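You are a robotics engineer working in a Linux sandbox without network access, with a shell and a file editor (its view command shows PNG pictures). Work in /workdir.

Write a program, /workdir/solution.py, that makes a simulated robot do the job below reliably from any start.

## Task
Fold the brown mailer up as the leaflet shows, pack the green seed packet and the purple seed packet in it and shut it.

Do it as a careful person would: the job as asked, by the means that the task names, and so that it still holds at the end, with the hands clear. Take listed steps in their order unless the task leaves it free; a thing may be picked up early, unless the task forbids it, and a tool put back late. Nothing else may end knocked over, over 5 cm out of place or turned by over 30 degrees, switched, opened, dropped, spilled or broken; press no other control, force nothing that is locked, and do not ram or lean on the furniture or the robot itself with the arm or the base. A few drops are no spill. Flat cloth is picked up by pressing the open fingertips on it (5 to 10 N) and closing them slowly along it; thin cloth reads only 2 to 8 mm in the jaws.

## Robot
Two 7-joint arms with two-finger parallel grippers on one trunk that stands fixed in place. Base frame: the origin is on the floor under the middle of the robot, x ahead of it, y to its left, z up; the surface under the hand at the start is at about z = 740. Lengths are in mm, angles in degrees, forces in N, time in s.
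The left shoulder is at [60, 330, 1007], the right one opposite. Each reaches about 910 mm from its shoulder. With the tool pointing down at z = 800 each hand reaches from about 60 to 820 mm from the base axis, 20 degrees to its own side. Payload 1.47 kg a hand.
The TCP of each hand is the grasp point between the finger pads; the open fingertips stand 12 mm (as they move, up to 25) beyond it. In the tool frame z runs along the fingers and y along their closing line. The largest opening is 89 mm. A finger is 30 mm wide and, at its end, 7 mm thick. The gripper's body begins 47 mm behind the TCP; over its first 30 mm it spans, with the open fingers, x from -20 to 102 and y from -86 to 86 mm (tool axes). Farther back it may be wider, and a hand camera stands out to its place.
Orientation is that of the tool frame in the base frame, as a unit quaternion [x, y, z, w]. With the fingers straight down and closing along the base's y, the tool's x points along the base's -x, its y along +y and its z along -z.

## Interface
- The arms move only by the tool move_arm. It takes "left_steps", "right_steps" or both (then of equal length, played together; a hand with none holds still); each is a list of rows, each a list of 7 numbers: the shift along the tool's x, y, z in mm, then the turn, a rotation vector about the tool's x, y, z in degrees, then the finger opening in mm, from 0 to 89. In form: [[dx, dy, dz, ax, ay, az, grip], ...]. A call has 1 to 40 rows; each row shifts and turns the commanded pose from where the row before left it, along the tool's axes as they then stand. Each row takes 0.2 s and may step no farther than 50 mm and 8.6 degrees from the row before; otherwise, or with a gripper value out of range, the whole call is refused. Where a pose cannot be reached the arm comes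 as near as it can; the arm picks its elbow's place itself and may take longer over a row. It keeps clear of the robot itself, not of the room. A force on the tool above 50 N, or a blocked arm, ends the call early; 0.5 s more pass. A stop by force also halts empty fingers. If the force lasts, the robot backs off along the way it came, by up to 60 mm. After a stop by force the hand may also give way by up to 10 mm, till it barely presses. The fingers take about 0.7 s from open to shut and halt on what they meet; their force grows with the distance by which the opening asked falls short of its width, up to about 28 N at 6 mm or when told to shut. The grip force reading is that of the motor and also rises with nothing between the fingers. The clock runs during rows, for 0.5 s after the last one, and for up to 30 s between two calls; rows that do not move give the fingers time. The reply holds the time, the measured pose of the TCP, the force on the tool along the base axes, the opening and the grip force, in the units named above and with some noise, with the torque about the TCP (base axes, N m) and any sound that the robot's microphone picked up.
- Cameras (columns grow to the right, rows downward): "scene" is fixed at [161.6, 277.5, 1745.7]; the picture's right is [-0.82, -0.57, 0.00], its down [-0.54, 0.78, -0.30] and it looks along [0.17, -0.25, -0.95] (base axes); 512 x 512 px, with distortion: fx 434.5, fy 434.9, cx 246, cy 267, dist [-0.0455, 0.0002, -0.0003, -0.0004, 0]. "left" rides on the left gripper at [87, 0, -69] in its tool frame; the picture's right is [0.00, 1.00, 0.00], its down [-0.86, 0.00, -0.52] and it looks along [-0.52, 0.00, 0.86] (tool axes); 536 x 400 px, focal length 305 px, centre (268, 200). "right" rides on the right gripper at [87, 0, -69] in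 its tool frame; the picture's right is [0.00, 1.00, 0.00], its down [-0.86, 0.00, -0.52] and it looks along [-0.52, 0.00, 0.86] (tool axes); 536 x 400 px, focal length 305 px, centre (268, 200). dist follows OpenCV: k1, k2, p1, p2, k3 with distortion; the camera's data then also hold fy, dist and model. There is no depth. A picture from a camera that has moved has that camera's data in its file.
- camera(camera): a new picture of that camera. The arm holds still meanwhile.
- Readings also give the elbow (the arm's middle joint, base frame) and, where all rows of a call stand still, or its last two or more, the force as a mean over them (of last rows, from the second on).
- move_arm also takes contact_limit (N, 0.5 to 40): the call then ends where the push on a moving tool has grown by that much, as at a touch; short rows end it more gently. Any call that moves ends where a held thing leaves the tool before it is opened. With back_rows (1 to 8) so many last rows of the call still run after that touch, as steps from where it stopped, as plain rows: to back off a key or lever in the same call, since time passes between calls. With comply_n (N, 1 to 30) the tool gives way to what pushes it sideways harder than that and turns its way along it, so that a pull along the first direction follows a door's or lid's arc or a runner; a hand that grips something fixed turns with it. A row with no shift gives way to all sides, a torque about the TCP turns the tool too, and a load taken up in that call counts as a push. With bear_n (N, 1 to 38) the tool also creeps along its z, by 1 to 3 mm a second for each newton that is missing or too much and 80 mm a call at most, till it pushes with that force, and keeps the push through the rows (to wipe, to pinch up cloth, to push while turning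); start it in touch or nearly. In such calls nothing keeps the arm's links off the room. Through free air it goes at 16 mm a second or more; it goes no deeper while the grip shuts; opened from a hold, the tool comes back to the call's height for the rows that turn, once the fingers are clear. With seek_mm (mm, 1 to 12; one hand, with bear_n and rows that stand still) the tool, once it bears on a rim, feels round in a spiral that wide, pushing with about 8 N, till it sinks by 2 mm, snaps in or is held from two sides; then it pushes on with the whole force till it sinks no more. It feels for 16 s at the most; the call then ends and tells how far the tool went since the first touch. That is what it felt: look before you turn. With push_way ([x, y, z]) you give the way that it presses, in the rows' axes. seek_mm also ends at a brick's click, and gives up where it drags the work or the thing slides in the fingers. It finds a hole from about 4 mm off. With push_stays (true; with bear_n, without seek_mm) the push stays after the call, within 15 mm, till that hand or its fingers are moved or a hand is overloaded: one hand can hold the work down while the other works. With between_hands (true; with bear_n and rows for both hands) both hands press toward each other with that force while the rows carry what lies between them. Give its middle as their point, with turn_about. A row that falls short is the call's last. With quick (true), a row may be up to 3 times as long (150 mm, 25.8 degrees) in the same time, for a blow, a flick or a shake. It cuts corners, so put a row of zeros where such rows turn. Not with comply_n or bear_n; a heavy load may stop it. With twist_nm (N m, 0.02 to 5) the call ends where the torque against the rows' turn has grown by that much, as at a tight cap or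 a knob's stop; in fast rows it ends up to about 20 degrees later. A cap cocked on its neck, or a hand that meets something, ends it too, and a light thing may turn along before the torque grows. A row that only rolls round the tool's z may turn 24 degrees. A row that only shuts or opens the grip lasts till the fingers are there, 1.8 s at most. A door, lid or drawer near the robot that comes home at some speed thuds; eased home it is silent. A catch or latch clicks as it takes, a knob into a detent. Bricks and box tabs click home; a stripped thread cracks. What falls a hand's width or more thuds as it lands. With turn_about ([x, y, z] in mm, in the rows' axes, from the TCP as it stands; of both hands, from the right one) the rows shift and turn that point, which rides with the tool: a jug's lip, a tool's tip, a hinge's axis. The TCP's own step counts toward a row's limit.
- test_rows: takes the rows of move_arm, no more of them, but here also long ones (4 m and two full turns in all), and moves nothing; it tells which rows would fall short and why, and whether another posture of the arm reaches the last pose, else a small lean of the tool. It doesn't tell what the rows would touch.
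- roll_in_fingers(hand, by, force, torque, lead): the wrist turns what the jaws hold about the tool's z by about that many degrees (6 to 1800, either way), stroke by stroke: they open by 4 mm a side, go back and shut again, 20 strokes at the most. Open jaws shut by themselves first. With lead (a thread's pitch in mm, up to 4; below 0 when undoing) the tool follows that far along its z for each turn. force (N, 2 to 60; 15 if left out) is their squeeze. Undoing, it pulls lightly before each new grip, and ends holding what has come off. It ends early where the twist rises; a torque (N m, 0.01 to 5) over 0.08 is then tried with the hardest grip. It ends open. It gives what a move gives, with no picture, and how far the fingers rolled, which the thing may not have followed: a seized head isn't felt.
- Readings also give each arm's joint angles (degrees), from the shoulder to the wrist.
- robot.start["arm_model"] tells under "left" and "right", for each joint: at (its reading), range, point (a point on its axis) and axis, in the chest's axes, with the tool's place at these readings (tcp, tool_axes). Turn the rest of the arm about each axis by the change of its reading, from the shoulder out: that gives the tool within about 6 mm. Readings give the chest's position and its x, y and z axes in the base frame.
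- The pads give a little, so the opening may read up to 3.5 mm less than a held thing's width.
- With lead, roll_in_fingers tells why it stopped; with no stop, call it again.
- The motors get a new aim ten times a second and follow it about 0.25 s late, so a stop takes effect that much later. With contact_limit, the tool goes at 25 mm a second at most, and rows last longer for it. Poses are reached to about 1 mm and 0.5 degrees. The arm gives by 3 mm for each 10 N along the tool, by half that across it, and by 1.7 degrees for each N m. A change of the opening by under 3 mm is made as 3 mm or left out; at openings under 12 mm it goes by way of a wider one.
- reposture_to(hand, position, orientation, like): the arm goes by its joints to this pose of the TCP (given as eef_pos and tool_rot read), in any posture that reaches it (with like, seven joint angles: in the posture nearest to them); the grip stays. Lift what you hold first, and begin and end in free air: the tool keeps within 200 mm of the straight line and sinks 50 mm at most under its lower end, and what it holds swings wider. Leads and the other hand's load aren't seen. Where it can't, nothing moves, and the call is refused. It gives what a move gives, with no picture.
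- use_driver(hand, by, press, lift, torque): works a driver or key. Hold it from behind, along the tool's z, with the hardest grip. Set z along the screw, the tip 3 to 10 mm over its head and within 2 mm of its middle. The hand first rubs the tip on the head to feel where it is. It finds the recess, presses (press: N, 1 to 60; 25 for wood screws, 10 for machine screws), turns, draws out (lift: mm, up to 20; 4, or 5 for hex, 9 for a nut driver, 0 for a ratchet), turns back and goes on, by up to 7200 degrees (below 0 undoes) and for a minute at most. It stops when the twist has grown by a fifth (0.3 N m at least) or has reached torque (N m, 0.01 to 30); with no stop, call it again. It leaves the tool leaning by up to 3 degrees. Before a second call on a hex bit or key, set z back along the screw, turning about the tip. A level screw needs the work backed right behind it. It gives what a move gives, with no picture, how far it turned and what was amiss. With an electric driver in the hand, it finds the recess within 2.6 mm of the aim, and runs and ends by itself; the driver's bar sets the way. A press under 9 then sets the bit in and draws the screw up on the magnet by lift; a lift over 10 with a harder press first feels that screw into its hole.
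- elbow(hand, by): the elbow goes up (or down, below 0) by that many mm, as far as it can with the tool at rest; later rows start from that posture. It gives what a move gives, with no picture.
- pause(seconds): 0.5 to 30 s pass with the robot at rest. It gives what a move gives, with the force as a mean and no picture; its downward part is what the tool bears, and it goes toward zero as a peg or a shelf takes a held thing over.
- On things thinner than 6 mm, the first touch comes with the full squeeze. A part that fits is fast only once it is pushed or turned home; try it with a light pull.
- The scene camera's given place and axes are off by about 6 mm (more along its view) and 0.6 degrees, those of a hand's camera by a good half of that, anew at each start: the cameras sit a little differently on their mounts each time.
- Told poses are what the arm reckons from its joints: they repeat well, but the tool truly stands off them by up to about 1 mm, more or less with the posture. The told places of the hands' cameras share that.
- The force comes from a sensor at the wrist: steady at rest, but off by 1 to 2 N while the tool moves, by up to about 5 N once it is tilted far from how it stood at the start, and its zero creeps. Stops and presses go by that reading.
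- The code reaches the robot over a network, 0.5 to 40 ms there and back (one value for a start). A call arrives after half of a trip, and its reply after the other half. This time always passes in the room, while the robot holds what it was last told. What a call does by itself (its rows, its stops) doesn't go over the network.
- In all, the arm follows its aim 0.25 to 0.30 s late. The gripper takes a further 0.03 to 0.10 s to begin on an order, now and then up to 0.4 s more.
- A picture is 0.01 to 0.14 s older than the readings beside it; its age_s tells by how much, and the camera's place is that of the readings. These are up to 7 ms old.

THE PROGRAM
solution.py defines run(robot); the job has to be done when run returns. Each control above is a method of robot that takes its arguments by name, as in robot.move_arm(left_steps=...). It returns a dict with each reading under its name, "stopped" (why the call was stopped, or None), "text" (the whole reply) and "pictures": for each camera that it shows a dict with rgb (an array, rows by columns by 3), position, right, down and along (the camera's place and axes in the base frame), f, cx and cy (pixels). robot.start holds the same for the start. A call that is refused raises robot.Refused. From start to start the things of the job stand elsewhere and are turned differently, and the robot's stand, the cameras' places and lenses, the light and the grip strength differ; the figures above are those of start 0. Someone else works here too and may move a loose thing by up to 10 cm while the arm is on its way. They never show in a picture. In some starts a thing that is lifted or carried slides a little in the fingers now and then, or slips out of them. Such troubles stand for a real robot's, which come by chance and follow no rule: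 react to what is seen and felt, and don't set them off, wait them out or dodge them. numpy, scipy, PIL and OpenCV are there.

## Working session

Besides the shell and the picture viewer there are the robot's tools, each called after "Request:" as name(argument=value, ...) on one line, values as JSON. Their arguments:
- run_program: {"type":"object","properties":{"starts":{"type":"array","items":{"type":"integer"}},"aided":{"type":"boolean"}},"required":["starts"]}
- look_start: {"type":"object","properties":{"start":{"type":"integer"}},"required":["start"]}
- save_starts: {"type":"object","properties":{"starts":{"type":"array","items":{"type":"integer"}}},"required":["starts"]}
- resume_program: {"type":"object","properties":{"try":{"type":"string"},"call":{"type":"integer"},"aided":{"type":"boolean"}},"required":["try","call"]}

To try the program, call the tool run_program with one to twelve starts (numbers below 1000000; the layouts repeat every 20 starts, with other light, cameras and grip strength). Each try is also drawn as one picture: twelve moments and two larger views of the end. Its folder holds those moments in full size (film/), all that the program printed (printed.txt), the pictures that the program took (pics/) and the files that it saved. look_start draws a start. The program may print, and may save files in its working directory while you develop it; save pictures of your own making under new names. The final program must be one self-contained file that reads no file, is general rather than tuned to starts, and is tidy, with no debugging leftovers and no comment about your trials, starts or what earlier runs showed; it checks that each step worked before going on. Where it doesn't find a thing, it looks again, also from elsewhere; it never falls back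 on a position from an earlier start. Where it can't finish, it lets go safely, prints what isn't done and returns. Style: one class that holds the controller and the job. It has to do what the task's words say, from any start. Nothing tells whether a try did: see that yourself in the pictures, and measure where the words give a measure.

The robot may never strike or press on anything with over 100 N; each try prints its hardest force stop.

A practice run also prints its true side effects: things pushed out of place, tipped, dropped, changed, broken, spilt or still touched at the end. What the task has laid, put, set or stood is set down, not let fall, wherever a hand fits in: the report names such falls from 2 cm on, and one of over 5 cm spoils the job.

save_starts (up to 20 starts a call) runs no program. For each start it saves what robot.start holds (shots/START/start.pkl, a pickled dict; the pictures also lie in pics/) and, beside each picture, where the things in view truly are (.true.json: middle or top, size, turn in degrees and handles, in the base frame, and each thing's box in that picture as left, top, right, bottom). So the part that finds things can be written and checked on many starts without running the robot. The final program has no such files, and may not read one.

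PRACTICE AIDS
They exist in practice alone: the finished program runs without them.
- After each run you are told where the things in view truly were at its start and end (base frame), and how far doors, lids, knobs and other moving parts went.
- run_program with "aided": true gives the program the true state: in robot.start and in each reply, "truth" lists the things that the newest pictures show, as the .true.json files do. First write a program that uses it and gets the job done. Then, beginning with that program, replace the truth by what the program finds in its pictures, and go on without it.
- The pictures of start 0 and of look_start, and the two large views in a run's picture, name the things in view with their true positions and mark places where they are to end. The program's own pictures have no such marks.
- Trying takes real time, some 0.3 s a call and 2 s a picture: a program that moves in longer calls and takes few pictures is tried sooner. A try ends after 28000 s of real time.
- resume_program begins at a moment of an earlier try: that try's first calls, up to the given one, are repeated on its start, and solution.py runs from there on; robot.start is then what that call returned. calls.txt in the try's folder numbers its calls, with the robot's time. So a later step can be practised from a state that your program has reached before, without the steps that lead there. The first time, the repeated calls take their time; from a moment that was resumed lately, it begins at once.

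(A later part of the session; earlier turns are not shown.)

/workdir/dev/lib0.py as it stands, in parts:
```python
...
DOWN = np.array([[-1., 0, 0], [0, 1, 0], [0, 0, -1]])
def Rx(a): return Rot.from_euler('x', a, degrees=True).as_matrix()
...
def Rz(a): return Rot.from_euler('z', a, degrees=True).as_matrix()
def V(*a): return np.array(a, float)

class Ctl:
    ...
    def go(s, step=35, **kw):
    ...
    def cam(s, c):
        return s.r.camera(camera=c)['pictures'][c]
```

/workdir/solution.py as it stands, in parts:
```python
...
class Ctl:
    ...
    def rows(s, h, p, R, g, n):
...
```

View /workdir/pics/leaf.png

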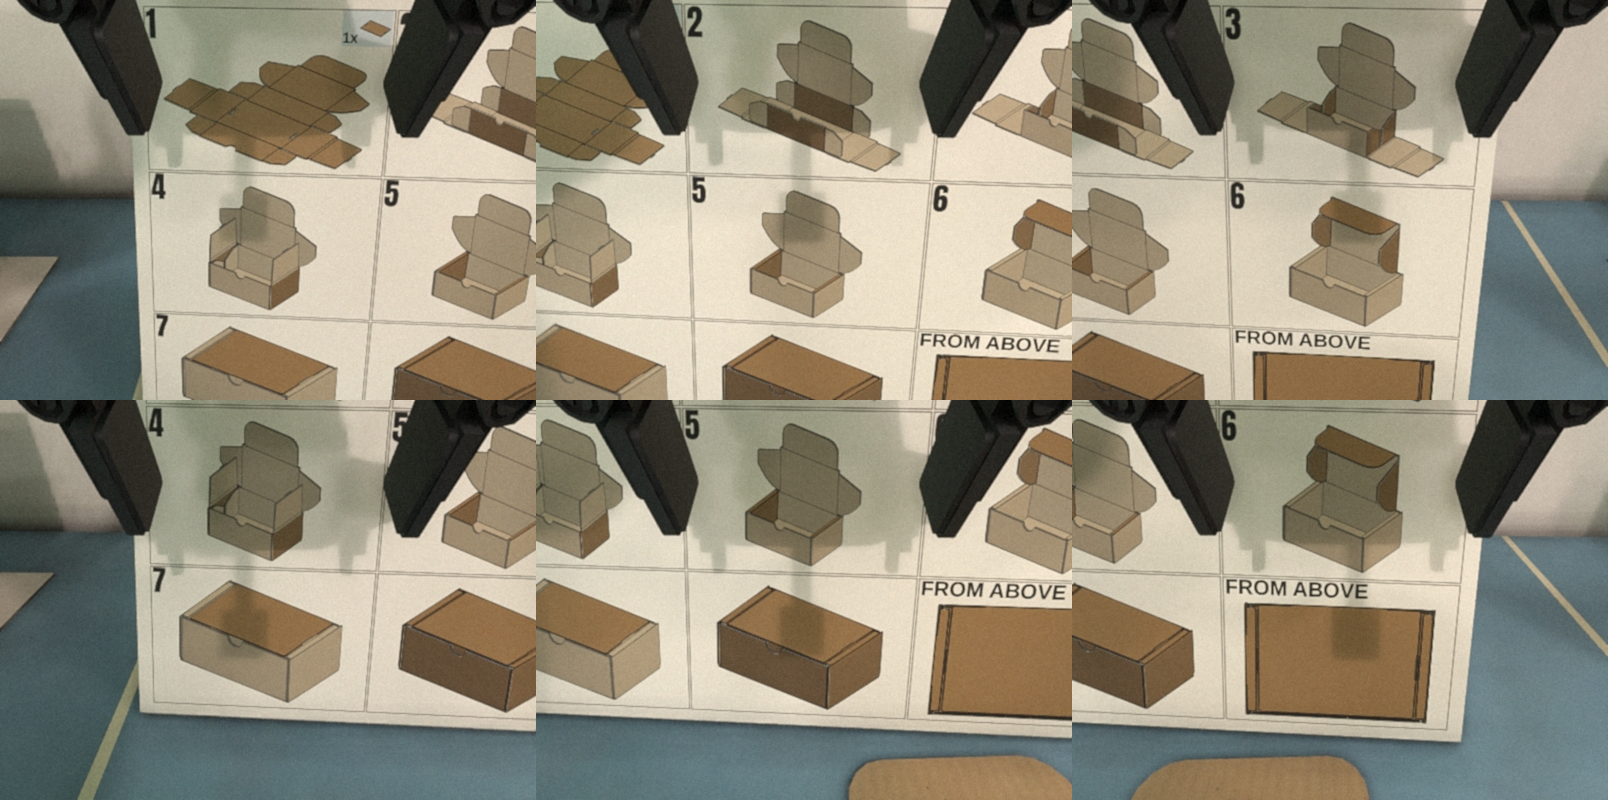

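View /workdir/pics/blank.png

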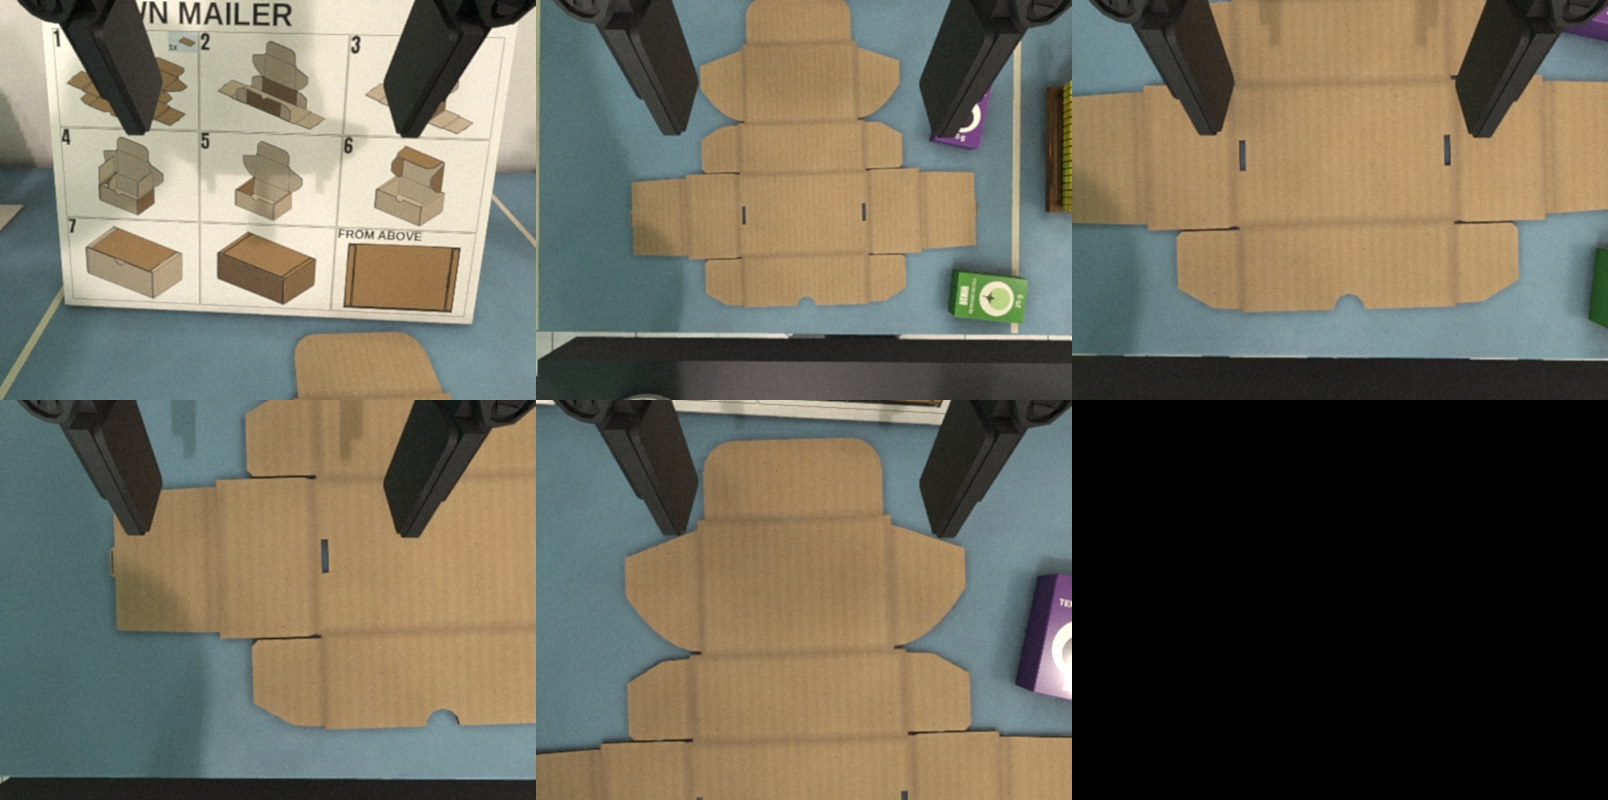

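```bash
cd /workdir && cat > dev/rect.py <<'EOF'
import numpy as np, cv2, json
def load(p):
    c=json.load(open(p+'.json')); c={k:(np.array(v) if isinstance(v,list) else v) for k,v in c.items()}
    c['rgb']=cv2.imread(p+'.png')[:,:,::-1].copy(); return c
def proj(c,P):
    d=P-c['position']; z=d@c['along']; x=d@c['right']/z; y=d@c['down']/z
    if 'dist' in c:
        k1,k2,p1,p2,k3=c['dist']; r2=x*x+y*y; k=1+k1*r2+k2*r2*r2+k3*r2**3
        x,y=x*k+2*p1*x*y+p2*(r2+2*x*x),y*k+p1*(r2+2*y*y)+2*p2*x*y
    return np.stack([c['cx']+c['f']*x,c['cy']+c.get('fy',c['f'])*y],-1)
def rect(c,o,a,ur,vr,s,z=743):
    u=np.arange(ur[1],ur[0],-1/s); v=np.arange(vr[1],vr[0],-1/s)
    U,Vv=np.meshgrid(u,v,indexing='ij'); a=np.radians(a)
    P=np.stack([o[0]+U*np.cos(a)-Vv*np.sin(a),o[1]+U*np.sin(a)+Vv*np.cos(a),U*0+z],-1)
    q=proj(c,P).astype(np.float32)
    return cv2.remap(c['rgb'],q[...,0],q[...,1],cv2.INTER_CUBIC)
def grid(im,ur,vr,s,d=20):
    im=im.copy()
    for u in range(int(np.ceil(ur[0]/d))*d,ur[1],d):
        y=int((ur[1]-u)*s); cv2.putText(im,str(u),(2,y+4),0,0.4,(255,255,0),1)
        for v in range(int(np.ceil(vr[0]/d))*d,vr[1],d):
            x=int((vr[1]-v)*s); cv2.drawMarker(im,(x,y),(255,0,0),0,5,1)
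    for v in range(int(np.ceil(vr[0]/d))*d,vr[1],d):
        x=int((vr[1]-v)*s); cv2.putText(im,str(v),(x-10,12),0,0.4,(255,255,0),1)
    return im
EOF
python3 - <<'EOF'
import sys; sys.path.insert(0,'dev')
from rect import *
a=grid(rect(load('runs/003_start7/pics/025_left'),(341,143),2.1,(-120,120),(-20,220),3.5),(-120,120),(-20,220),3.5)
b=grid(rect(load('runs/003_start7/pics/027_left'),(341,143),2.1,(35,275),(-120,120),3.5),(35,275),(-120,120),3.5)
cv2.imwrite('pics/r.png',np.hstack([a,b])[:,:,::-1])
EOF
cat > dev/e1.py <<'EOF'
def run(robot):
    c = Ctl(robot)
    # right hand stands; left camera looks at it level from the left
    Rl = Rx(-59) @ Rz(-90) @ DOWN
    print(Rl @ V(-.5165,0,.8563))
    c.go(right=(V(420, -60, 950), Rz(90)@DOWN, 89), left=(V(430, 300, 1050), Rz(-90)@DOWN, 89))
    c.go(left=(V(420, 90, 1020), Rl, 89))
    for g in (89, 45, 15, 0):
        c.go(right=(V(420, -60, 950), Rz(90)@DOWN, g)); robot.pause(seconds=1.0); c.cam('left'); c.cam('right')
    c.go(right=(V(420, -60, 950), DOWN, 0)); c.cam('left')
    c.go(right=(V(420, -160, 900), DOWN, 0)); c.cam('left')
    c.go(right=(V(420, -160, 900), Rz(90)@DOWN, 0)); c.cam('left')
    print(c.last['text'])
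EOF
cat dev/lib0.py dev/e1.py > solution.py
```

```text
(no output)
```

View /workdir/pics/r.png

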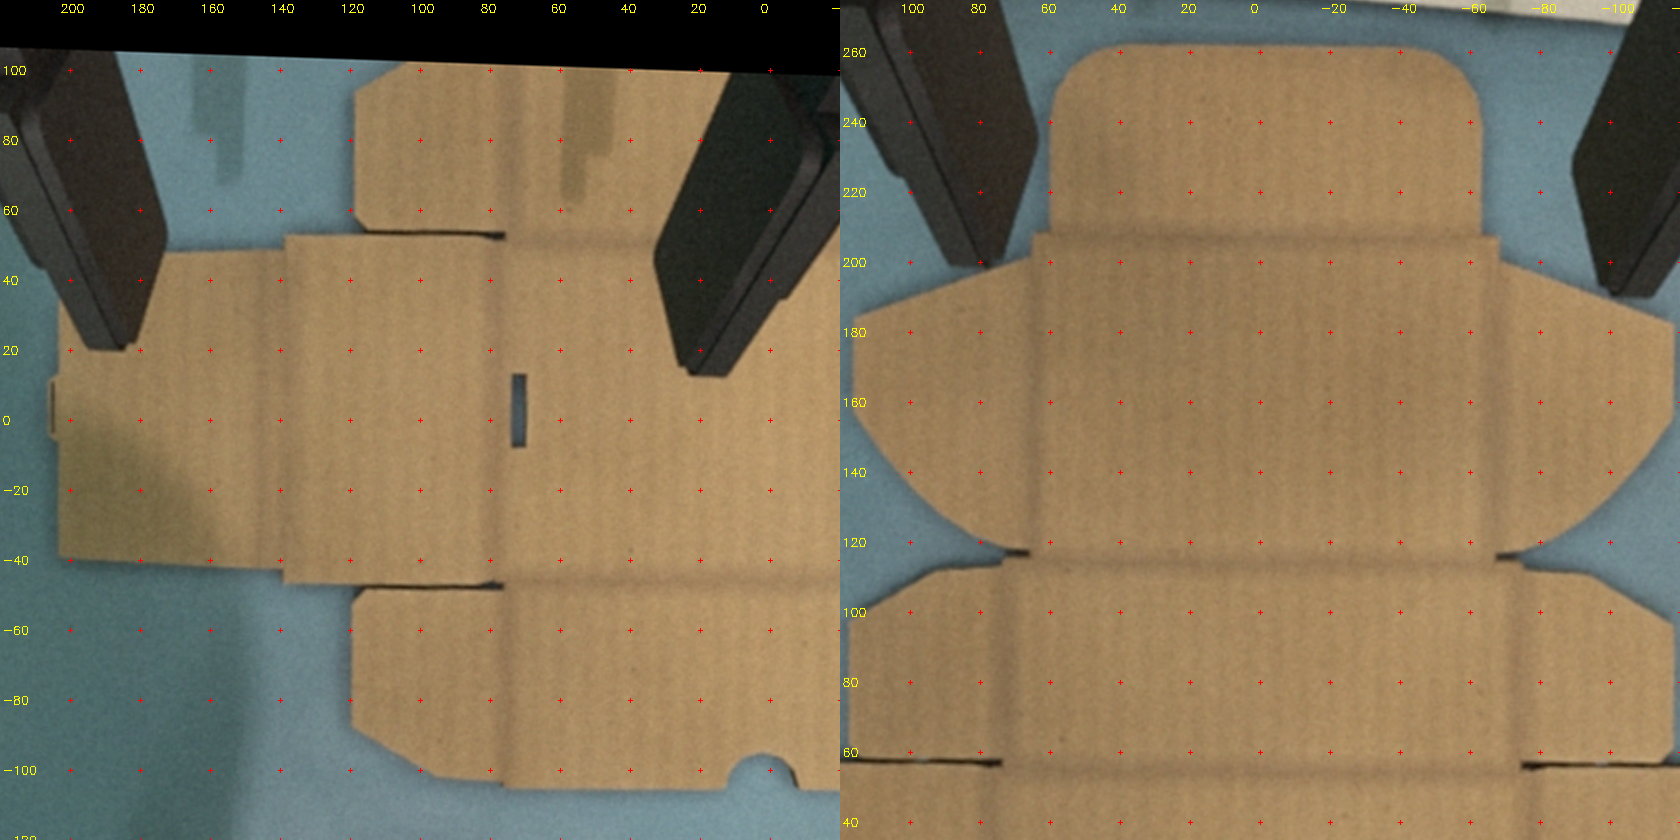

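Request:
run_program(starts=[7])

```text
start 7: the program ran to its end; ended at 22 s after 24 calls; force stops 0; side effects: none; picture: runs/004_start7/film.png
truly, at the start (base frame, mm): brown mailer middle [341.0, 143.0, 741.0], turned -88.0 degrees; seed packet middle [246.0, -74.0, 749.0], turned -6.0 degrees; brown mailer inside top [345.0, 143.0, 743.0], turned -88.0 degrees; seed packet middle [463.0, -40.0, 749.0], turned -101.0 degrees; drive brush middle [436.0, -173.0, 769.0], turned -90.0 degrees; brown mailer left back ear middle [416.0, 242.0, 741.0], turned to 0.0 degrees (shut 90.0, open 0.0); brown mailer left lid wing middle [495.0, 238.0, 741.0], turned to 0.0 degrees (shut 90.0, open 0.0); brown mailer left wall top middle [336.0, 286.0, 741.0], turned to -0.0 degrees (shut 90.0, open 0.0); brown mailer left inner wall middle [335.0, 319.0, 741.0], turned to -0.0 degrees (shut 90.0, open 0.0); brown mailer left outer wall middle [337.0, 252.0, 741.0], turned to -0.0 degrees (shut 90.0, open 0.0); short brush middle [420.0, -241.0, 769.0], turned -90.0 degrees; divider middle [395.0, 511.0, 789.0], turned 0.0 degrees; roller rest middle [420.0, -206.0, 747.0], turned -90.0 degrees; brown mailer back wall middle [421.0, 146.0, 741.0], turned to -0.0 degrees (shut 90.0, open 0.0); brown mailer lid middle [499.0, 149.0, 741.0], turned to -0.0 degrees (shut 90.0, open 0.0); brown mailer right inner wall middle [348.0, -33.0, 741.0], turned to -0.0 degrees (shut 90.0, open 0.0)
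truly, at the end (base frame, mm): brown mailer middle [341.0, 143.0, 741.0], turned -88.0 degrees; seed packet middle [246.0, -74.0, 749.0], turned -6.0 degrees; brown mailer inside top [345.0, 143.0, 743.0], turned -88.0 degrees; seed packet middle [463.0, -40.0, 749.0], turned -101.0 degrees; drive brush middle [436.0, -173.0, 769.0], turned -90.0 degrees; short brush middle [420.0, -241.0, 769.0], turned -90.0 degrees; roller rest middle [420.0, -206.0, 747.0], turned -90.0 degrees; brown mailer right inner wall middle [348.0, -33.0, 741.0], turned to -0.0 degrees (shut 90.0, open 0.0); brown mailer right wall top middle [347.0, 0.0, 741.0], turned to -0.0 degrees (shut 90.0, open 0.0); brown mailer right outer wall middle [345.0, 34.0, 741.0], turned to -0.0 degrees (shut 90.0, open 0.0); brown mailer right back ear middle [423.0, 50.0, 741.0], turned to 0.0 degrees (shut 90.0, open 0.0); bearing keeper middle [309.0, -356.0, 758.0], turned 0.0 degrees; brusher frame middle [457.0, -393.0, 791.0], turned -90.0 degrees; brown mailer right lid wing middle [502.0, 60.0, 741.0], turned to 0.0 degrees (shut 90.0, open 0.0); bearing keeper middle [257.0, -356.0, 758.0], turned 0.0 degrees; brown mailer left back ear middle [416.0, 242.0, 741.0], turned to 0.0 degrees (shut 90.0, open 0.0)
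truly, parts that move: brown mailer left back ear turns from 90 (shut) to 0 (open) degrees: 0 at the start, 0 to 0 on the way, 0 at the end; brown mailer left lid wing turns from 90 (shut) to 0 (open) degrees: 0 at the start, 0 to 0 on the way, 0 at the end; brown mailer left wall top turns from 90 (shut) to 0 (open) degrees: -0 at the start, -0 to -0 on the way, -0 at the end; brown mailer left inner wall turns from 90 (shut) to 0 (open) degrees: -0 at the start, -0 to -0 on the way, -0 at the end; brown mailer left outer wall turns from 90 (shut) to 0 (open) degrees: -0 at the start, -0 to -0 on the way, -0 at the end; brown mailer back wall turns from 90 (shut) to 0 (open) degrees: -0 at the start, -0 to -0 on the way, -0 at the end; brown mailer lid turns from 90 (shut) to 0 (open) degrees: -0 at the start, -0 to -0 on the way, -0 at the end; brown mailer right inner wall turns from 90 (shut) to 0 (open) degrees: -0 at the start, -0 to -0 on the way, -0 at the end
[ 1.14686038e-16 -1.00000953e+00  1.69980727e-03]
left to [ 430.  300. 1050.] err [ 1.6  0.5 -4.3] 17.4 F [-0.2, 0.2, 0.0] w 88.9 None []
right to [420. -60. 950.] err [ 3.6 -9.2 15.4] 13.9 F [-0.2, 0.0, 0.2] w 88.9 None []
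left to [ 420.   90. 1020.] err [  6.9 151.4  20.2] 44.7 F [-0.5, -0.2, -0.1] w 88.9 None []
right to [420. -60. 950.] err [ 1.1 -3.1  2. ] 3.5 F [0.2, -0.2, 0.0] w 88.9 None []
right to [420. -60. 950.] err [ 1.1 -3.2  2.1] 3.6 F [-0.3, 0.0, 0.1] w 45.2 None []
right to [420. -60. 950.] err [ 1.1 -3.2  2.1] 3.6 F [-0.3, 0.1, 0.1] w 15.2 None []
right to [420. -60. 950.] err [ 1.1 -3.2  2.1] 3.6 F [-0.1, -0.1, 0.1] w 0.0 None []
right to [420. -60. 950.] err [-0.7  0.3 -0.1] 0.4 F [-0.2, -0.4, 0.1] w 0.0 None []
right to [ 420. -160.  900.] err [ 0.   0.2 -0.5] 0.5 F [-0.3, -0.4, 0.0] w 0.0 None []
right to [ 420. -160.  900.] err [1.1 0.1 0.4] 12.3 F [-0.4, 0.1, 0.2] w 0.0 stopped in row 13 (right hand): the arm was blocked (forearm on something outside); the commanded pose is now the measured one []
time_s: 22.1
left_eef_pos: [426.9, 242.3, 1040.1]
left_tool_rot: [0.616, 0.776, -0.099, 0.098]
left_wrist_force: [-0.4, -0.1, -0.1]
left_wrist_torque: [0.01, -0.07, 0.01]
left_width: 88.9
left_finger_force: 0.1
left_joint angles: [150.7, -115.6, -18.8, 119.9, -77.9, 146.8, -175.4]
left_elbow: [316.9, 455.0, 924.9]
right_eef_pos: [421.1, -159.9, 900.4]
right_tool_rot: [-0.627, 0.779, 0.004, 0.001]
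right_wrist_force: [-0.4, 0.1, 0.2]
right_wrist_torque: [-0.01, -0.07, 0.0]
right_width: 0.0
right_finger_force: 16.2
right_joint angles: [135.0, -106.9, -59.3, 129.6, -83.6, 123.8, -175.6]
right_elbow: [296.1, -502.0, 946.9]
right hand out of reach, approached as far as the arm can: row 12 (row 12: joint 7 at its end (1 is at the shoulder); short by 0.0 mm and 5.0 degrees)
right joints allow a turn about the tool's z of: [360.0, 0.0]
the right forearm leant on something, up to 17 N
chest position: [0.1, 0.1, 1007.1]
chest axes: [[1.0, 0.0, 0.0001], [0.0, 1.0, -0.0001], [-0.0001, 0.0001, 1.0]]
stops so far: 1
stopped in row 13 (right hand): the arm was blocked (forearm on something outside); the commanded pose is now the measured one
```

```bash
cd /workdir && cat > dev/m.py <<'EOF'
import sys,glob
from PIL import Image, ImageDraw
# usage: m.py out cols scale files...
out,cols,sc=sys.argv[1],int(sys.argv[2]),float(sys.argv[3]); fs=sys.argv[4:]
ims=[Image.open(f).convert('RGB') for f in fs]
ims=[i.resize((int(i.width*sc),int(i.height*sc)),Image.LANCZOS) for i in ims]
w=max(i.width for i in ims);h=max(i.height for i in ims)
W=Image.new('RGB',(w*min(cols,len(ims)),h*((len(ims)+cols-1)//cols)))
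for k,(i,f) in enumerate(zip(ims,fs)):
    ImageDraw.Draw(i).text((3,3),f.split('/')[-1],fill=(255,255,0))
    W.paste(i,(w*(k%cols),h*(k//cols)))
W.save(out)
EOF
ls runs/004_start7/pics/*.png | tr '\n' ' '; python3 dev/m.py pics/a.png 4 0.8 $(ls runs/004_start7/pics/*.png | grep -v 000_) runs/004_start7/film/11*
```

```text
runs/004_start7/pics/000_left.png runs/004_start7/pics/000_right.png runs/004_start7/pics/000_scene.png runs/004_start7/pics/006_left.png runs/004_start7/pics/007_right.png runs/004_start7/pics/010_left.png runs/004_start7/pics/011_right.png runs/004_start7/pics/015_left.png runs/004_start7/pics/016_right.png runs/004_start7/pics/019_left.png runs/004_start7/pics/020_right.png runs/004_start7/pics/023_left.png runs/004_start7/pics/025_left.png runs/004_start7/pics/027_left.png 
```

View /workdir/pics/a.png

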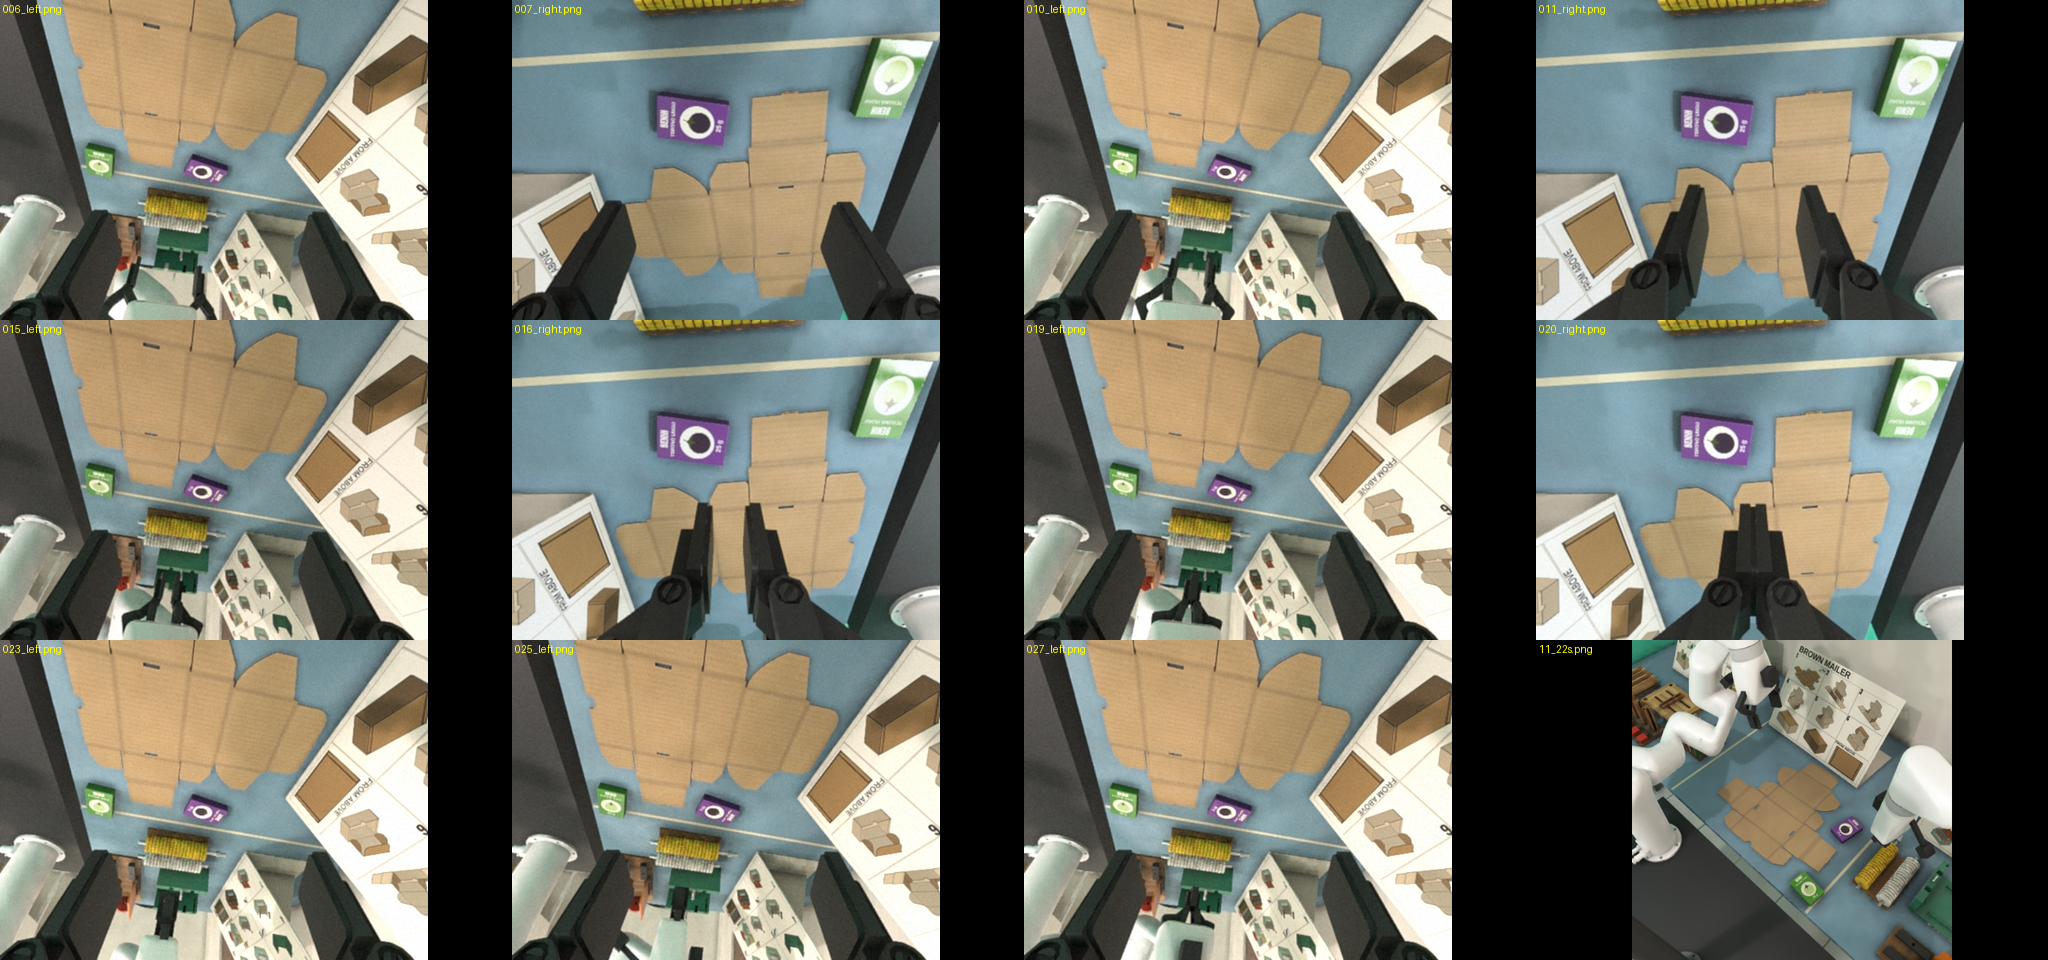

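```bash
cd /workdir && cat > dev/lib1.py <<'EOF'
import numpy as np, cv2
from scipy.spatial.transform import Rotation as Rot, Slerp
np.set_printoptions(precision=1, suppress=True, linewidth=200)
HANDS = ('left', 'right')
def Rx(a): return Rot.from_euler('x', a, degrees=True).as_matrix()
def Ry(a): return Rot.from_euler('y', a, degrees=True).as_matrix()
def Rz(a): return Rot.from_euler('z', a, degrees=True).as_matrix()
def V(*a): return np.array(a, float)
def sind(a): return np.sin(np.radians(a))
def cosd(a): return np.cos(np.radians(a))
def down(az): return Rz(az) @ np.diag([1., -1, -1])      # camera toward azimuth az
def lean(az, t): return Rz(az) @ Ry(t) @ Rz(-az)           # hand's body leans toward azimuth az by t
def tipz(w): return 12 + np.sqrt(55**2 - (w / 2 - 9)**2) - 42.04
def angle(A, B): return np.degrees(Rot.from_matrix(A.T @ B).magnitude())

class Arm:
    def __init__(s, m, chest):
        s.at = V(*m['at']); s.lim = np.array(m['range']); s.pt = np.array(m['point']) + chest
        s.ax = np.array(m['axis']); s.ax /= np.linalg.norm(s.ax, axis=1)[:, None]
        s.tcp = V(*m['tcp']) + chest; s.R0 = Rot.from_matrix(np.array(m['tool_axes']).T).as_matrix()
    def fk(s, q):
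        R, t = np.eye(3), np.zeros(3); P, A = [], []
        Ms = Rot.from_rotvec(s.ax * (q - s.at)[:, None], degrees=True).as_matrix()
        for M, p, a in zip(Ms, s.pt, s.ax):
            P.append(R @ p + t); A.append(R @ a)
            t = R @ (p - M @ p) + t; R = R @ M
        return R @ s.tcp + t, R @ s.R0, np.array(P), np.array(A)
    def ik(s, p, R, q, rest=None):
        q = V(*q)
        for it in range(100):
            x, X, P, A = s.fk(q)
            e = np.r_[(p - x) / 300, Rot.from_matrix(R @ X.T).as_rotvec()]
            J = np.vstack([np.cross(A, x - P).T / 300, A.T])
            Ji = J.T @ np.linalg.inv(J @ J.T + 1e-4 * np.eye(6))
            d = np.degrees(Ji @ e)
            if it < 80: d += (np.eye(7) - Ji @ J) @ (V(0, 0, -.3, 0, 0, 0, 0) * q)
            d *= min(1, 15 / max(1e-9, np.abs(d).max()))
            q = np.clip(q + d, s.lim[:, 0] + 2, s.lim[:, 1] - 2)
            if np.abs(d).max() < .02: break
        return q, np.linalg.norm(e) * 300

class Ctl:
    def __init__(s, robot):
        s.r = robot; s.last = robot.start
        if 'left_eef_pos' not in s.last: s.last = robot.pause(seconds=0.5)
        s.grip = {h: float(np.clip(round(s.last[h + '_width']), 0, 89)) for h in HANDS}
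        s.cmd = {h: s.pose(h) for h in HANDS}
        s.F = (np.zeros(3), np.eye(3)); s.verbose = True
        if 'arm_model' in robot.start:
            s.arm = {h: Arm(robot.start['arm_model'][h], V(*s.last['chest position'])) for h in HANDS}
    def pose(s, h):
        return V(*s.last[h + '_eef_pos']), Rot.from_quat(s.last[h + '_tool_rot']).as_matrix()
    def frame(s, x, y, a): s.F = (V(x, y, 740), Rz(a))
    def T(s, p, R, g, off=(0, 0, 0)):
        "TCP pose that puts the fingertip point (+off, tool axes) at p of the mailer frame"
        o, M = s.F; R = M @ R
        return o + M @ V(*p) - R @ (V(*off) + V(0, 0, tipz(g))), R, g
    def tip(s, h):
        p, R = s.pose(h); o, M = s.F
        return M.T @ (p + R[:, 2] * tipz(s.last[h + '_width']) - o)
    def force(s, h): return s.F[1].T @ V(*s.last[h + '_wrist_force'])
    def go(s, step=30, turn=7, hold=0, **kw):
        tg = {h: kw.pop(h) for h in HANDS if h in kw}
        tg = {h: (w if isinstance(w, list) else [w]) for h, w in tg.items()}
        m = max(len(w) for w in tg.values())
        cur = {h: (*s.cmd[h], s.grip[h]) for h in tg}; rows = {h: [] for h in tg}; ends = {h: [] for h in tg}
        for k in range(m):
            nx = {h: w[min(k, len(w) - 1)] for h, w in tg.items()}
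            n = max(1, *[int(np.ceil(max(np.linalg.norm(nx[h][0] - cur[h][0]) / step, angle(nx[h][1], cur[h][1]) / turn) - 1e-6)) for h in tg])
            for h in tg:
                (p0, R0, g0), (p, R, g) = cur[h], nx[h]
                rv = Rot.from_matrix(R0.T @ R).as_rotvec() / n; D = Rot.from_rotvec(rv).as_matrix(); RR = R0
                for i in range(n):
                    rows[h].append([*map(float, RR.T @ (p - p0) / n), *map(float, np.degrees(rv)), float(g)]); RR = RR @ D
                    ends[h].append((p0 + (p - p0) * (i + 1) / n, RR, g))
                cur[h] = nx[h]
        for h in tg:
            rows[h] += [[0.] * 6 + [float(cur[h][2])]] * hold; ends[h] += [cur[h]] * hold
        N = len(next(iter(rows.values())))
        for i in range(0, N, 40):
            s.last = s.r.move_arm(**{h + '_steps': r[i:i + 40] for h, r in rows.items()}, **kw)
            for h in tg:
                p, R, g = ends[h][min(N, i + 40) - 1]; s.cmd[h] = (p, R); s.grip[h] = g
            odd = s.last['stopped'] or 'out of reach' in s.last['text'] or 'bear_n' in kw or 'comply_n' in kw
            if s.verbose or odd:
                for h in tg:
                    q, Q = s.pose(h); p, R = s.cmd[h]
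                    print(f"{s.last['time_s']:.0f}s {h[0]} tip{s.tip(h)} e{s.F[1].T @ (q - p)} {angle(Q, R):.1f} F{s.force(h)} w{s.last[h + '_width']}", (s.last['stopped'] or '')[:90])
            s.notes()
            if odd:
                for h in tg: s.cmd[h] = s.pose(h)
                if s.last['stopped']: break
        return s.last
    def notes(s):
        for l in s.last['text'].split('\n'):
            if not (l.startswith(('time_s', 'left_', 'right_', 'chest', 'stops so', 'stopped in')) or 'joints allow' in l): print('   >', l[:220])
    def posture(s, h, T):
        p, R, g = T; a = s.arm[h]; best = None
        for j7 in (0, -120, 120):
            j1 = np.degrees(np.arctan2(p[1] - a.pt[0][1], p[0] - 60)) * a.ax[0][2]
            q, e = a.ik(p, R, [j1, 0, 0, 80, 0, 80, j7])
            c = e * 100 + np.abs(q[[2, 4, 6]]).sum()
            if best is None or c < best[0]: best = (c, q, e)
        s.last = s.r.reposture_to(hand=h, position=[*map(float, p)], orientation=[*map(float, Rot.from_matrix(R).as_quat())], like=[*map(float, best[1])])
        s.cmd[h] = (p, R)
        print('posture', h, best[1], round(best[2], 1), s.last[h + '_joint angles'], s.pose(h)[0] - p, s.last['stopped']); s.notes()
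    def cam(s, c):
        r = s.r.camera(camera=c); s.truth = r.get('truth')
        return r['pictures'][c]
    def show(s, c='scene'):
        s.cam(c); t = s.truth
        if t is None: return
        t = t['things'] if isinstance(t, dict) else t
        ab = lambda n: ''.join(w[0] for w in n.split()[2:]).upper() if n != 'brown mailer lid' else 'lid'
        print('   T', ' '.join(sorted(f"{ab(x['name'])}={x['now']:.0f}" for x in t if 'now' in x and 'mailer' in x['name'])), [(x['centre'], x['yaw'], x['tilt']) for x in t if x['name'] == 'brown mailer'])
EOF
cat > dev/e1.py <<'EOF'
def run(robot):
    c = Ctl(robot)
    c.posture('right', (V(420, -100, 980), down(90), 89))
    c.posture('left', (V(420, 300, 1050), down(-90), 89))
    c.posture('left', (V(420, 70, 990), lean(90, 59) @ down(-90) @ Rz(180), 89))
    print(c.cmd['left'][1] @ V(-.5165,0,.8563))
    for g in (89, 45, 0):
        c.go(right=(V(420, -130, 1040), down(-90), g) if 0 else (V(420, -100, 980), down(90), g), hold=4); c.cam('left')
    for g in (0,):
        c.go(right=(V(420, -100, 980), down(0), g), hold=4); c.cam('left')
    for g in (0, 89):
        c.go(right=(V(420, -100, 980), down(-90), g), hold=4); c.cam('left')
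    c.go(right=(V(420, -220, 900), down(-90), 89), hold=4); c.cam('left')
    c.go(right=(V(420, -220, 900), down(0), 89), hold=4); c.cam('left')
    c.show()
    print(c.last['text'])
EOF
cat dev/lib1.py dev/e1.py > solution.py
```

```text
(no output)
```

Request:
run_program(starts=[7], aided=true)

```text
start 7: the program ran to its end; ended at 30 s after 20 calls; force stops 0; side effects: none; picture: runs/005_start7/film.png
truly, at the start (base frame, mm): brown mailer middle [341.0, 143.0, 741.0], turned -88.0 degrees; seed packet middle [246.0, -74.0, 749.0], turned -6.0 degrees; brown mailer inside top [345.0, 143.0, 743.0], turned -88.0 degrees; seed packet middle [463.0, -40.0, 749.0], turned -101.0 degrees; drive brush middle [436.0, -173.0, 769.0], turned -90.0 degrees; brown mailer left back ear middle [416.0, 242.0, 741.0], turned to 0.0 degrees (shut 90.0, open 0.0); brown mailer left lid wing middle [495.0, 238.0, 741.0], turned to 0.0 degrees (shut 90.0, open 0.0); brown mailer left wall top middle [336.0, 286.0, 741.0], turned to -0.0 degrees (shut 90.0, open 0.0); brown mailer left inner wall middle [335.0, 319.0, 741.0], turned to -0.0 degrees (shut 90.0, open 0.0); brown mailer left outer wall middle [337.0, 252.0, 741.0], turned to -0.0 degrees (shut 90.0, open 0.0); short brush middle [420.0, -241.0, 769.0], turned -90.0 degrees; divider middle [395.0, 511.0, 789.0], turned 0.0 degrees; roller rest middle [420.0, -206.0, 747.0], turned -90.0 degrees; brown mailer back wall middle [421.0, 146.0, 741.0], turned to -0.0 degrees (shut 90.0, open 0.0); brown mailer lid middle [499.0, 149.0, 741.0], turned to -0.0 degrees (shut 90.0, open 0.0); brown mailer right inner wall middle [348.0, -33.0, 741.0], turned to -0.0 degrees (shut 90.0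, open 0.0)
truly, at the end (base frame, mm): brown mailer middle [341.0, 143.0, 741.0], turned -88.0 degrees; seed packet middle [246.0, -74.0, 749.0], turned -6.0 degrees; brown mailer inside top [345.0, 143.0, 743.0], turned -88.0 degrees; seed packet middle [463.0, -40.0, 749.0], turned -101.0 degrees; short brush middle [420.0, -241.0, 769.0], turned -90.0 degrees; drive brush middle [436.0, -173.0, 769.0], turned -90.0 degrees; roller rest middle [420.0, -206.0, 747.0], turned -90.0 degrees; brusher frame middle [457.0, -393.0, 791.0], turned -90.0 degrees; bearing keeper middle [309.0, -356.0, 758.0], turned 0.0 degrees; brown mailer right back ear middle [423.0, 50.0, 741.0], turned to 0.0 degrees (shut 90.0, open 0.0); bearing keeper middle [257.0, -356.0, 758.0], turned 0.0 degrees; brown mailer right inner wall middle [348.0, -33.0, 741.0], turned to -0.0 degrees (shut 90.0, open 0.0); brown mailer back wall middle [421.0, 146.0, 741.0], turned to -0.0 degrees (shut 90.0, open 0.0); brown mailer right outer wall middle [345.0, 34.0, 741.0], turned to -0.0 degrees (shut 90.0, open 0.0); brown mailer right lid wing middle [502.0, 60.0, 741.0], turned to 0.0 degrees (shut 90.0, open 0.0); brown mailer right wall top middle [347.0, 0.0, 741.0], turned to -0.0 degrees (shut 90.0, open 0.0)
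truly, parts that move: brown mailer left back ear turns from 90 (shut) to 0 (open) degrees: 0 at the start, 0 to 0 on the way, 0 at the end; brown mailer left lid wing turns from 90 (shut) to 0 (open) degrees: 0 at the start, 0 to 0 on the way, 0 at the end; brown mailer left wall top turns from 90 (shut) to 0 (open) degrees: -0 at the start, -0 to -0 on the way, -0 at the end; brown mailer left inner wall turns from 90 (shut) to 0 (open) degrees: -0 at the start, -0 to -0 on the way, -0 at the end; brown mailer left outer wall turns from 90 (shut) to 0 (open) degrees: -0 at the start, -0 to -0 on the way, -0 at the end; brown mailer back wall turns from 90 (shut) to 0 (open) degrees: -0 at the start, -0 to -0 on the way, -0 at the end; brown mailer lid turns from 90 (shut) to 0 (open) degrees: -0 at the start, -0 to -0 on the way, -0 at the end; brown mailer right inner wall turns from 90 (shut) to 0 (open) degrees: -0 at the start, -0 to -0 on the way, -0 at the end
posture right [ 32.7  -8.5  -0.1 124.   -0.   64.5 -57.4] 0.0 [37.4, -8.6, -4.7, 124.1, -0.6, 64.4, -57.1] [ 0.  -0.4 -0.2] None
posture left [  4.9 -23.   -0.1 125.8  -0.   77.1 -85.2] 0.0 [5.5, -22.9, -0.5, 125.7, -0.2, 77.3, -84.7] [ 0.3 -0.3 -0.1] None
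posture left [ 13.2 -12.7  -0.1 141.5  71.5  61.7  59.5] 0.0 [11.0, -12.7, 2.0, 141.6, 71.9, 62.1, 59.5] [-0.1 -0.2 -0.5] None
[ 0. -1.  0.]
10s r tip[ 420.  -100.3  967.9] e[ 0.  -0.3 -0.1] 0.3 F[-0.1 -0.1  0.2] w88.9 
12s r tip[ 419.9 -100.2  956.6] e[ 0.  -0.3 -0.1] 0.3 F[-0.2 -0.1  0.1] w45.2 
14s r tip[ 419.9 -100.2  955.7] e[ 0.  -0.3 -0.1] 0.3 F[0.  0.  0.2] w0.0 
18s r tip[ 420.1 -100.2  955.7] e[ 0.1 -0.3 -0.1] 0.3 F[-0.2 -0.2 -0.1] w0.0 
22s r tip[ 420.  -100.   955.4] e[-0.1  0.  -0.4] 0.3 F[-0.2 -0.2  0.1] w0.0 
24s r tip[ 420.  -100.   967.6] e[-0.1  0.  -0.4] 0.3 F[-0.4 -0.1  0.1] w88.9 
26s r tip[ 419.9 -220.   887.8] e[-0.2  0.  -0.2] 0.3 F[-0.3 -0.2  0. ] w88.9 
30s r tip[ 419.7 -219.8  887.6] e[-0.3  0.2 -0.4] 0.2 F[-0.3  0.1  0.1] w88.9 
   T BW=-0 RBE=0 RIW=-0 RLW=0 ROW=-0 RWT=-0 [([341.0, 143.0, 741.0], -88.0, 0)]
time_s: 30.2
left_eef_pos: [420.0, 69.9, 989.6]
left_tool_rot: [0.614, 0.616, -0.349, 0.349]
left_wrist_force: [-0.5, 0.1, -0.4]
left_mean force: [-0.44, 0.05, -0.41]
left_wrist_torque: [-0.07, -0.03, 0.05]
left_width: 88.9
left_finger_force: 0.1
left_joint angles: [10.9, -12.7, 2.0, 141.6, 71.9, 62.1, 59.4]
left_elbow: [47.0, 331.2, 1304.0]
right_eef_pos: [419.7, -219.8, 899.6]
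right_tool_rot: [1.0, 0.001, 0.0, -0.001]
right_wrist_force: [-0.3, 0.1, 0.1]
right_mean force: [-0.18, 0.08, 0.05]
right_wrist_torque: [-0.01, -0.05, -0.01]
right_width: 88.9
right_finger_force: 0.1
right_joint angles: [24.7, -12.9, -7.6, 142.2, -2.0, 50.5, 18.5]
right_elbow: [49.8, -342.0, 1304.0]
right joints allow a turn about the tool's z of: [160.0, -200.0]
chest position: [0.1, -0.0, 1007.1]
chest axes: [[1.0, 0.0, 0.0], [0.0, 1.0, 0.0], [0.0, 0.0, 1.0]]
```

```bash
cd /workdir && python3 - <<'EOF'
import sys,glob; sys.path.insert(0,'dev')
from rect import *
fs=sorted(f[:-4] for f in glob.glob('runs/005_start7/pics/*left.png'))[1:]
out=[]
def side(f,y,z0,s,xr,zr):
    c=load(f); x=np.arange(xr[0],xr[1],1/s); z=np.arange(zr[1],zr[0],-1/s)
    Z,X=np.meshgrid(z,x,indexing='ij')
    q=proj(c,np.stack([420+X,X*0+y,z0+Z],-1)).astype(np.float32)
    im=cv2.remap(c['rgb'],q[...,0],q[...,1],cv2.INTER_CUBIC)
    im=(255*(im/255.)**0.6).astype(np.uint8)
    for zz in range(-40,zr[1],20):
        cv2.putText(im,str(zz),(2,int((zr[1]-zz)*s)+4),0,.4,(255,0,0),1)
        for xx in range(-200,xr[1],20):
            cv2.drawMarker(im,(int((xx-xr[0])*s),int((zr[1]-zz)*s)),(255,0,0),0,5,1)
    for xx in range(-200,xr[1],20): cv2.putText(im,str(xx),(int((xx-xr[0])*s)-8,im.shape[0]-4),0,.35,(255,0,0),1)
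    return im
a=[side(fs[4],-85,980,2.6,(-100,100),(-40,170)),side(fs[5],-85,980,2.6,(-100,100),(-40,170)),side(fs[3],-100,980,2.6,(-80,120),(-40,170))]
b=[side(fs[6],-220,900,2.08,(-125,125),(-22,240)),side(fs[7],-220,900,2.08,(-125,125),(-22,240)),side(fs[1],-85,980,2.6,(-100,100),(-40,170))]
b=[cv2.resize(i,a[0].shape[1::-1]) for i in b]
cv2.imwrite('pics/a.png',np.vstack([np.hstack(a),np.hstack(b)])[:,:,::-1])
EOF
```

```text
(no output)
```

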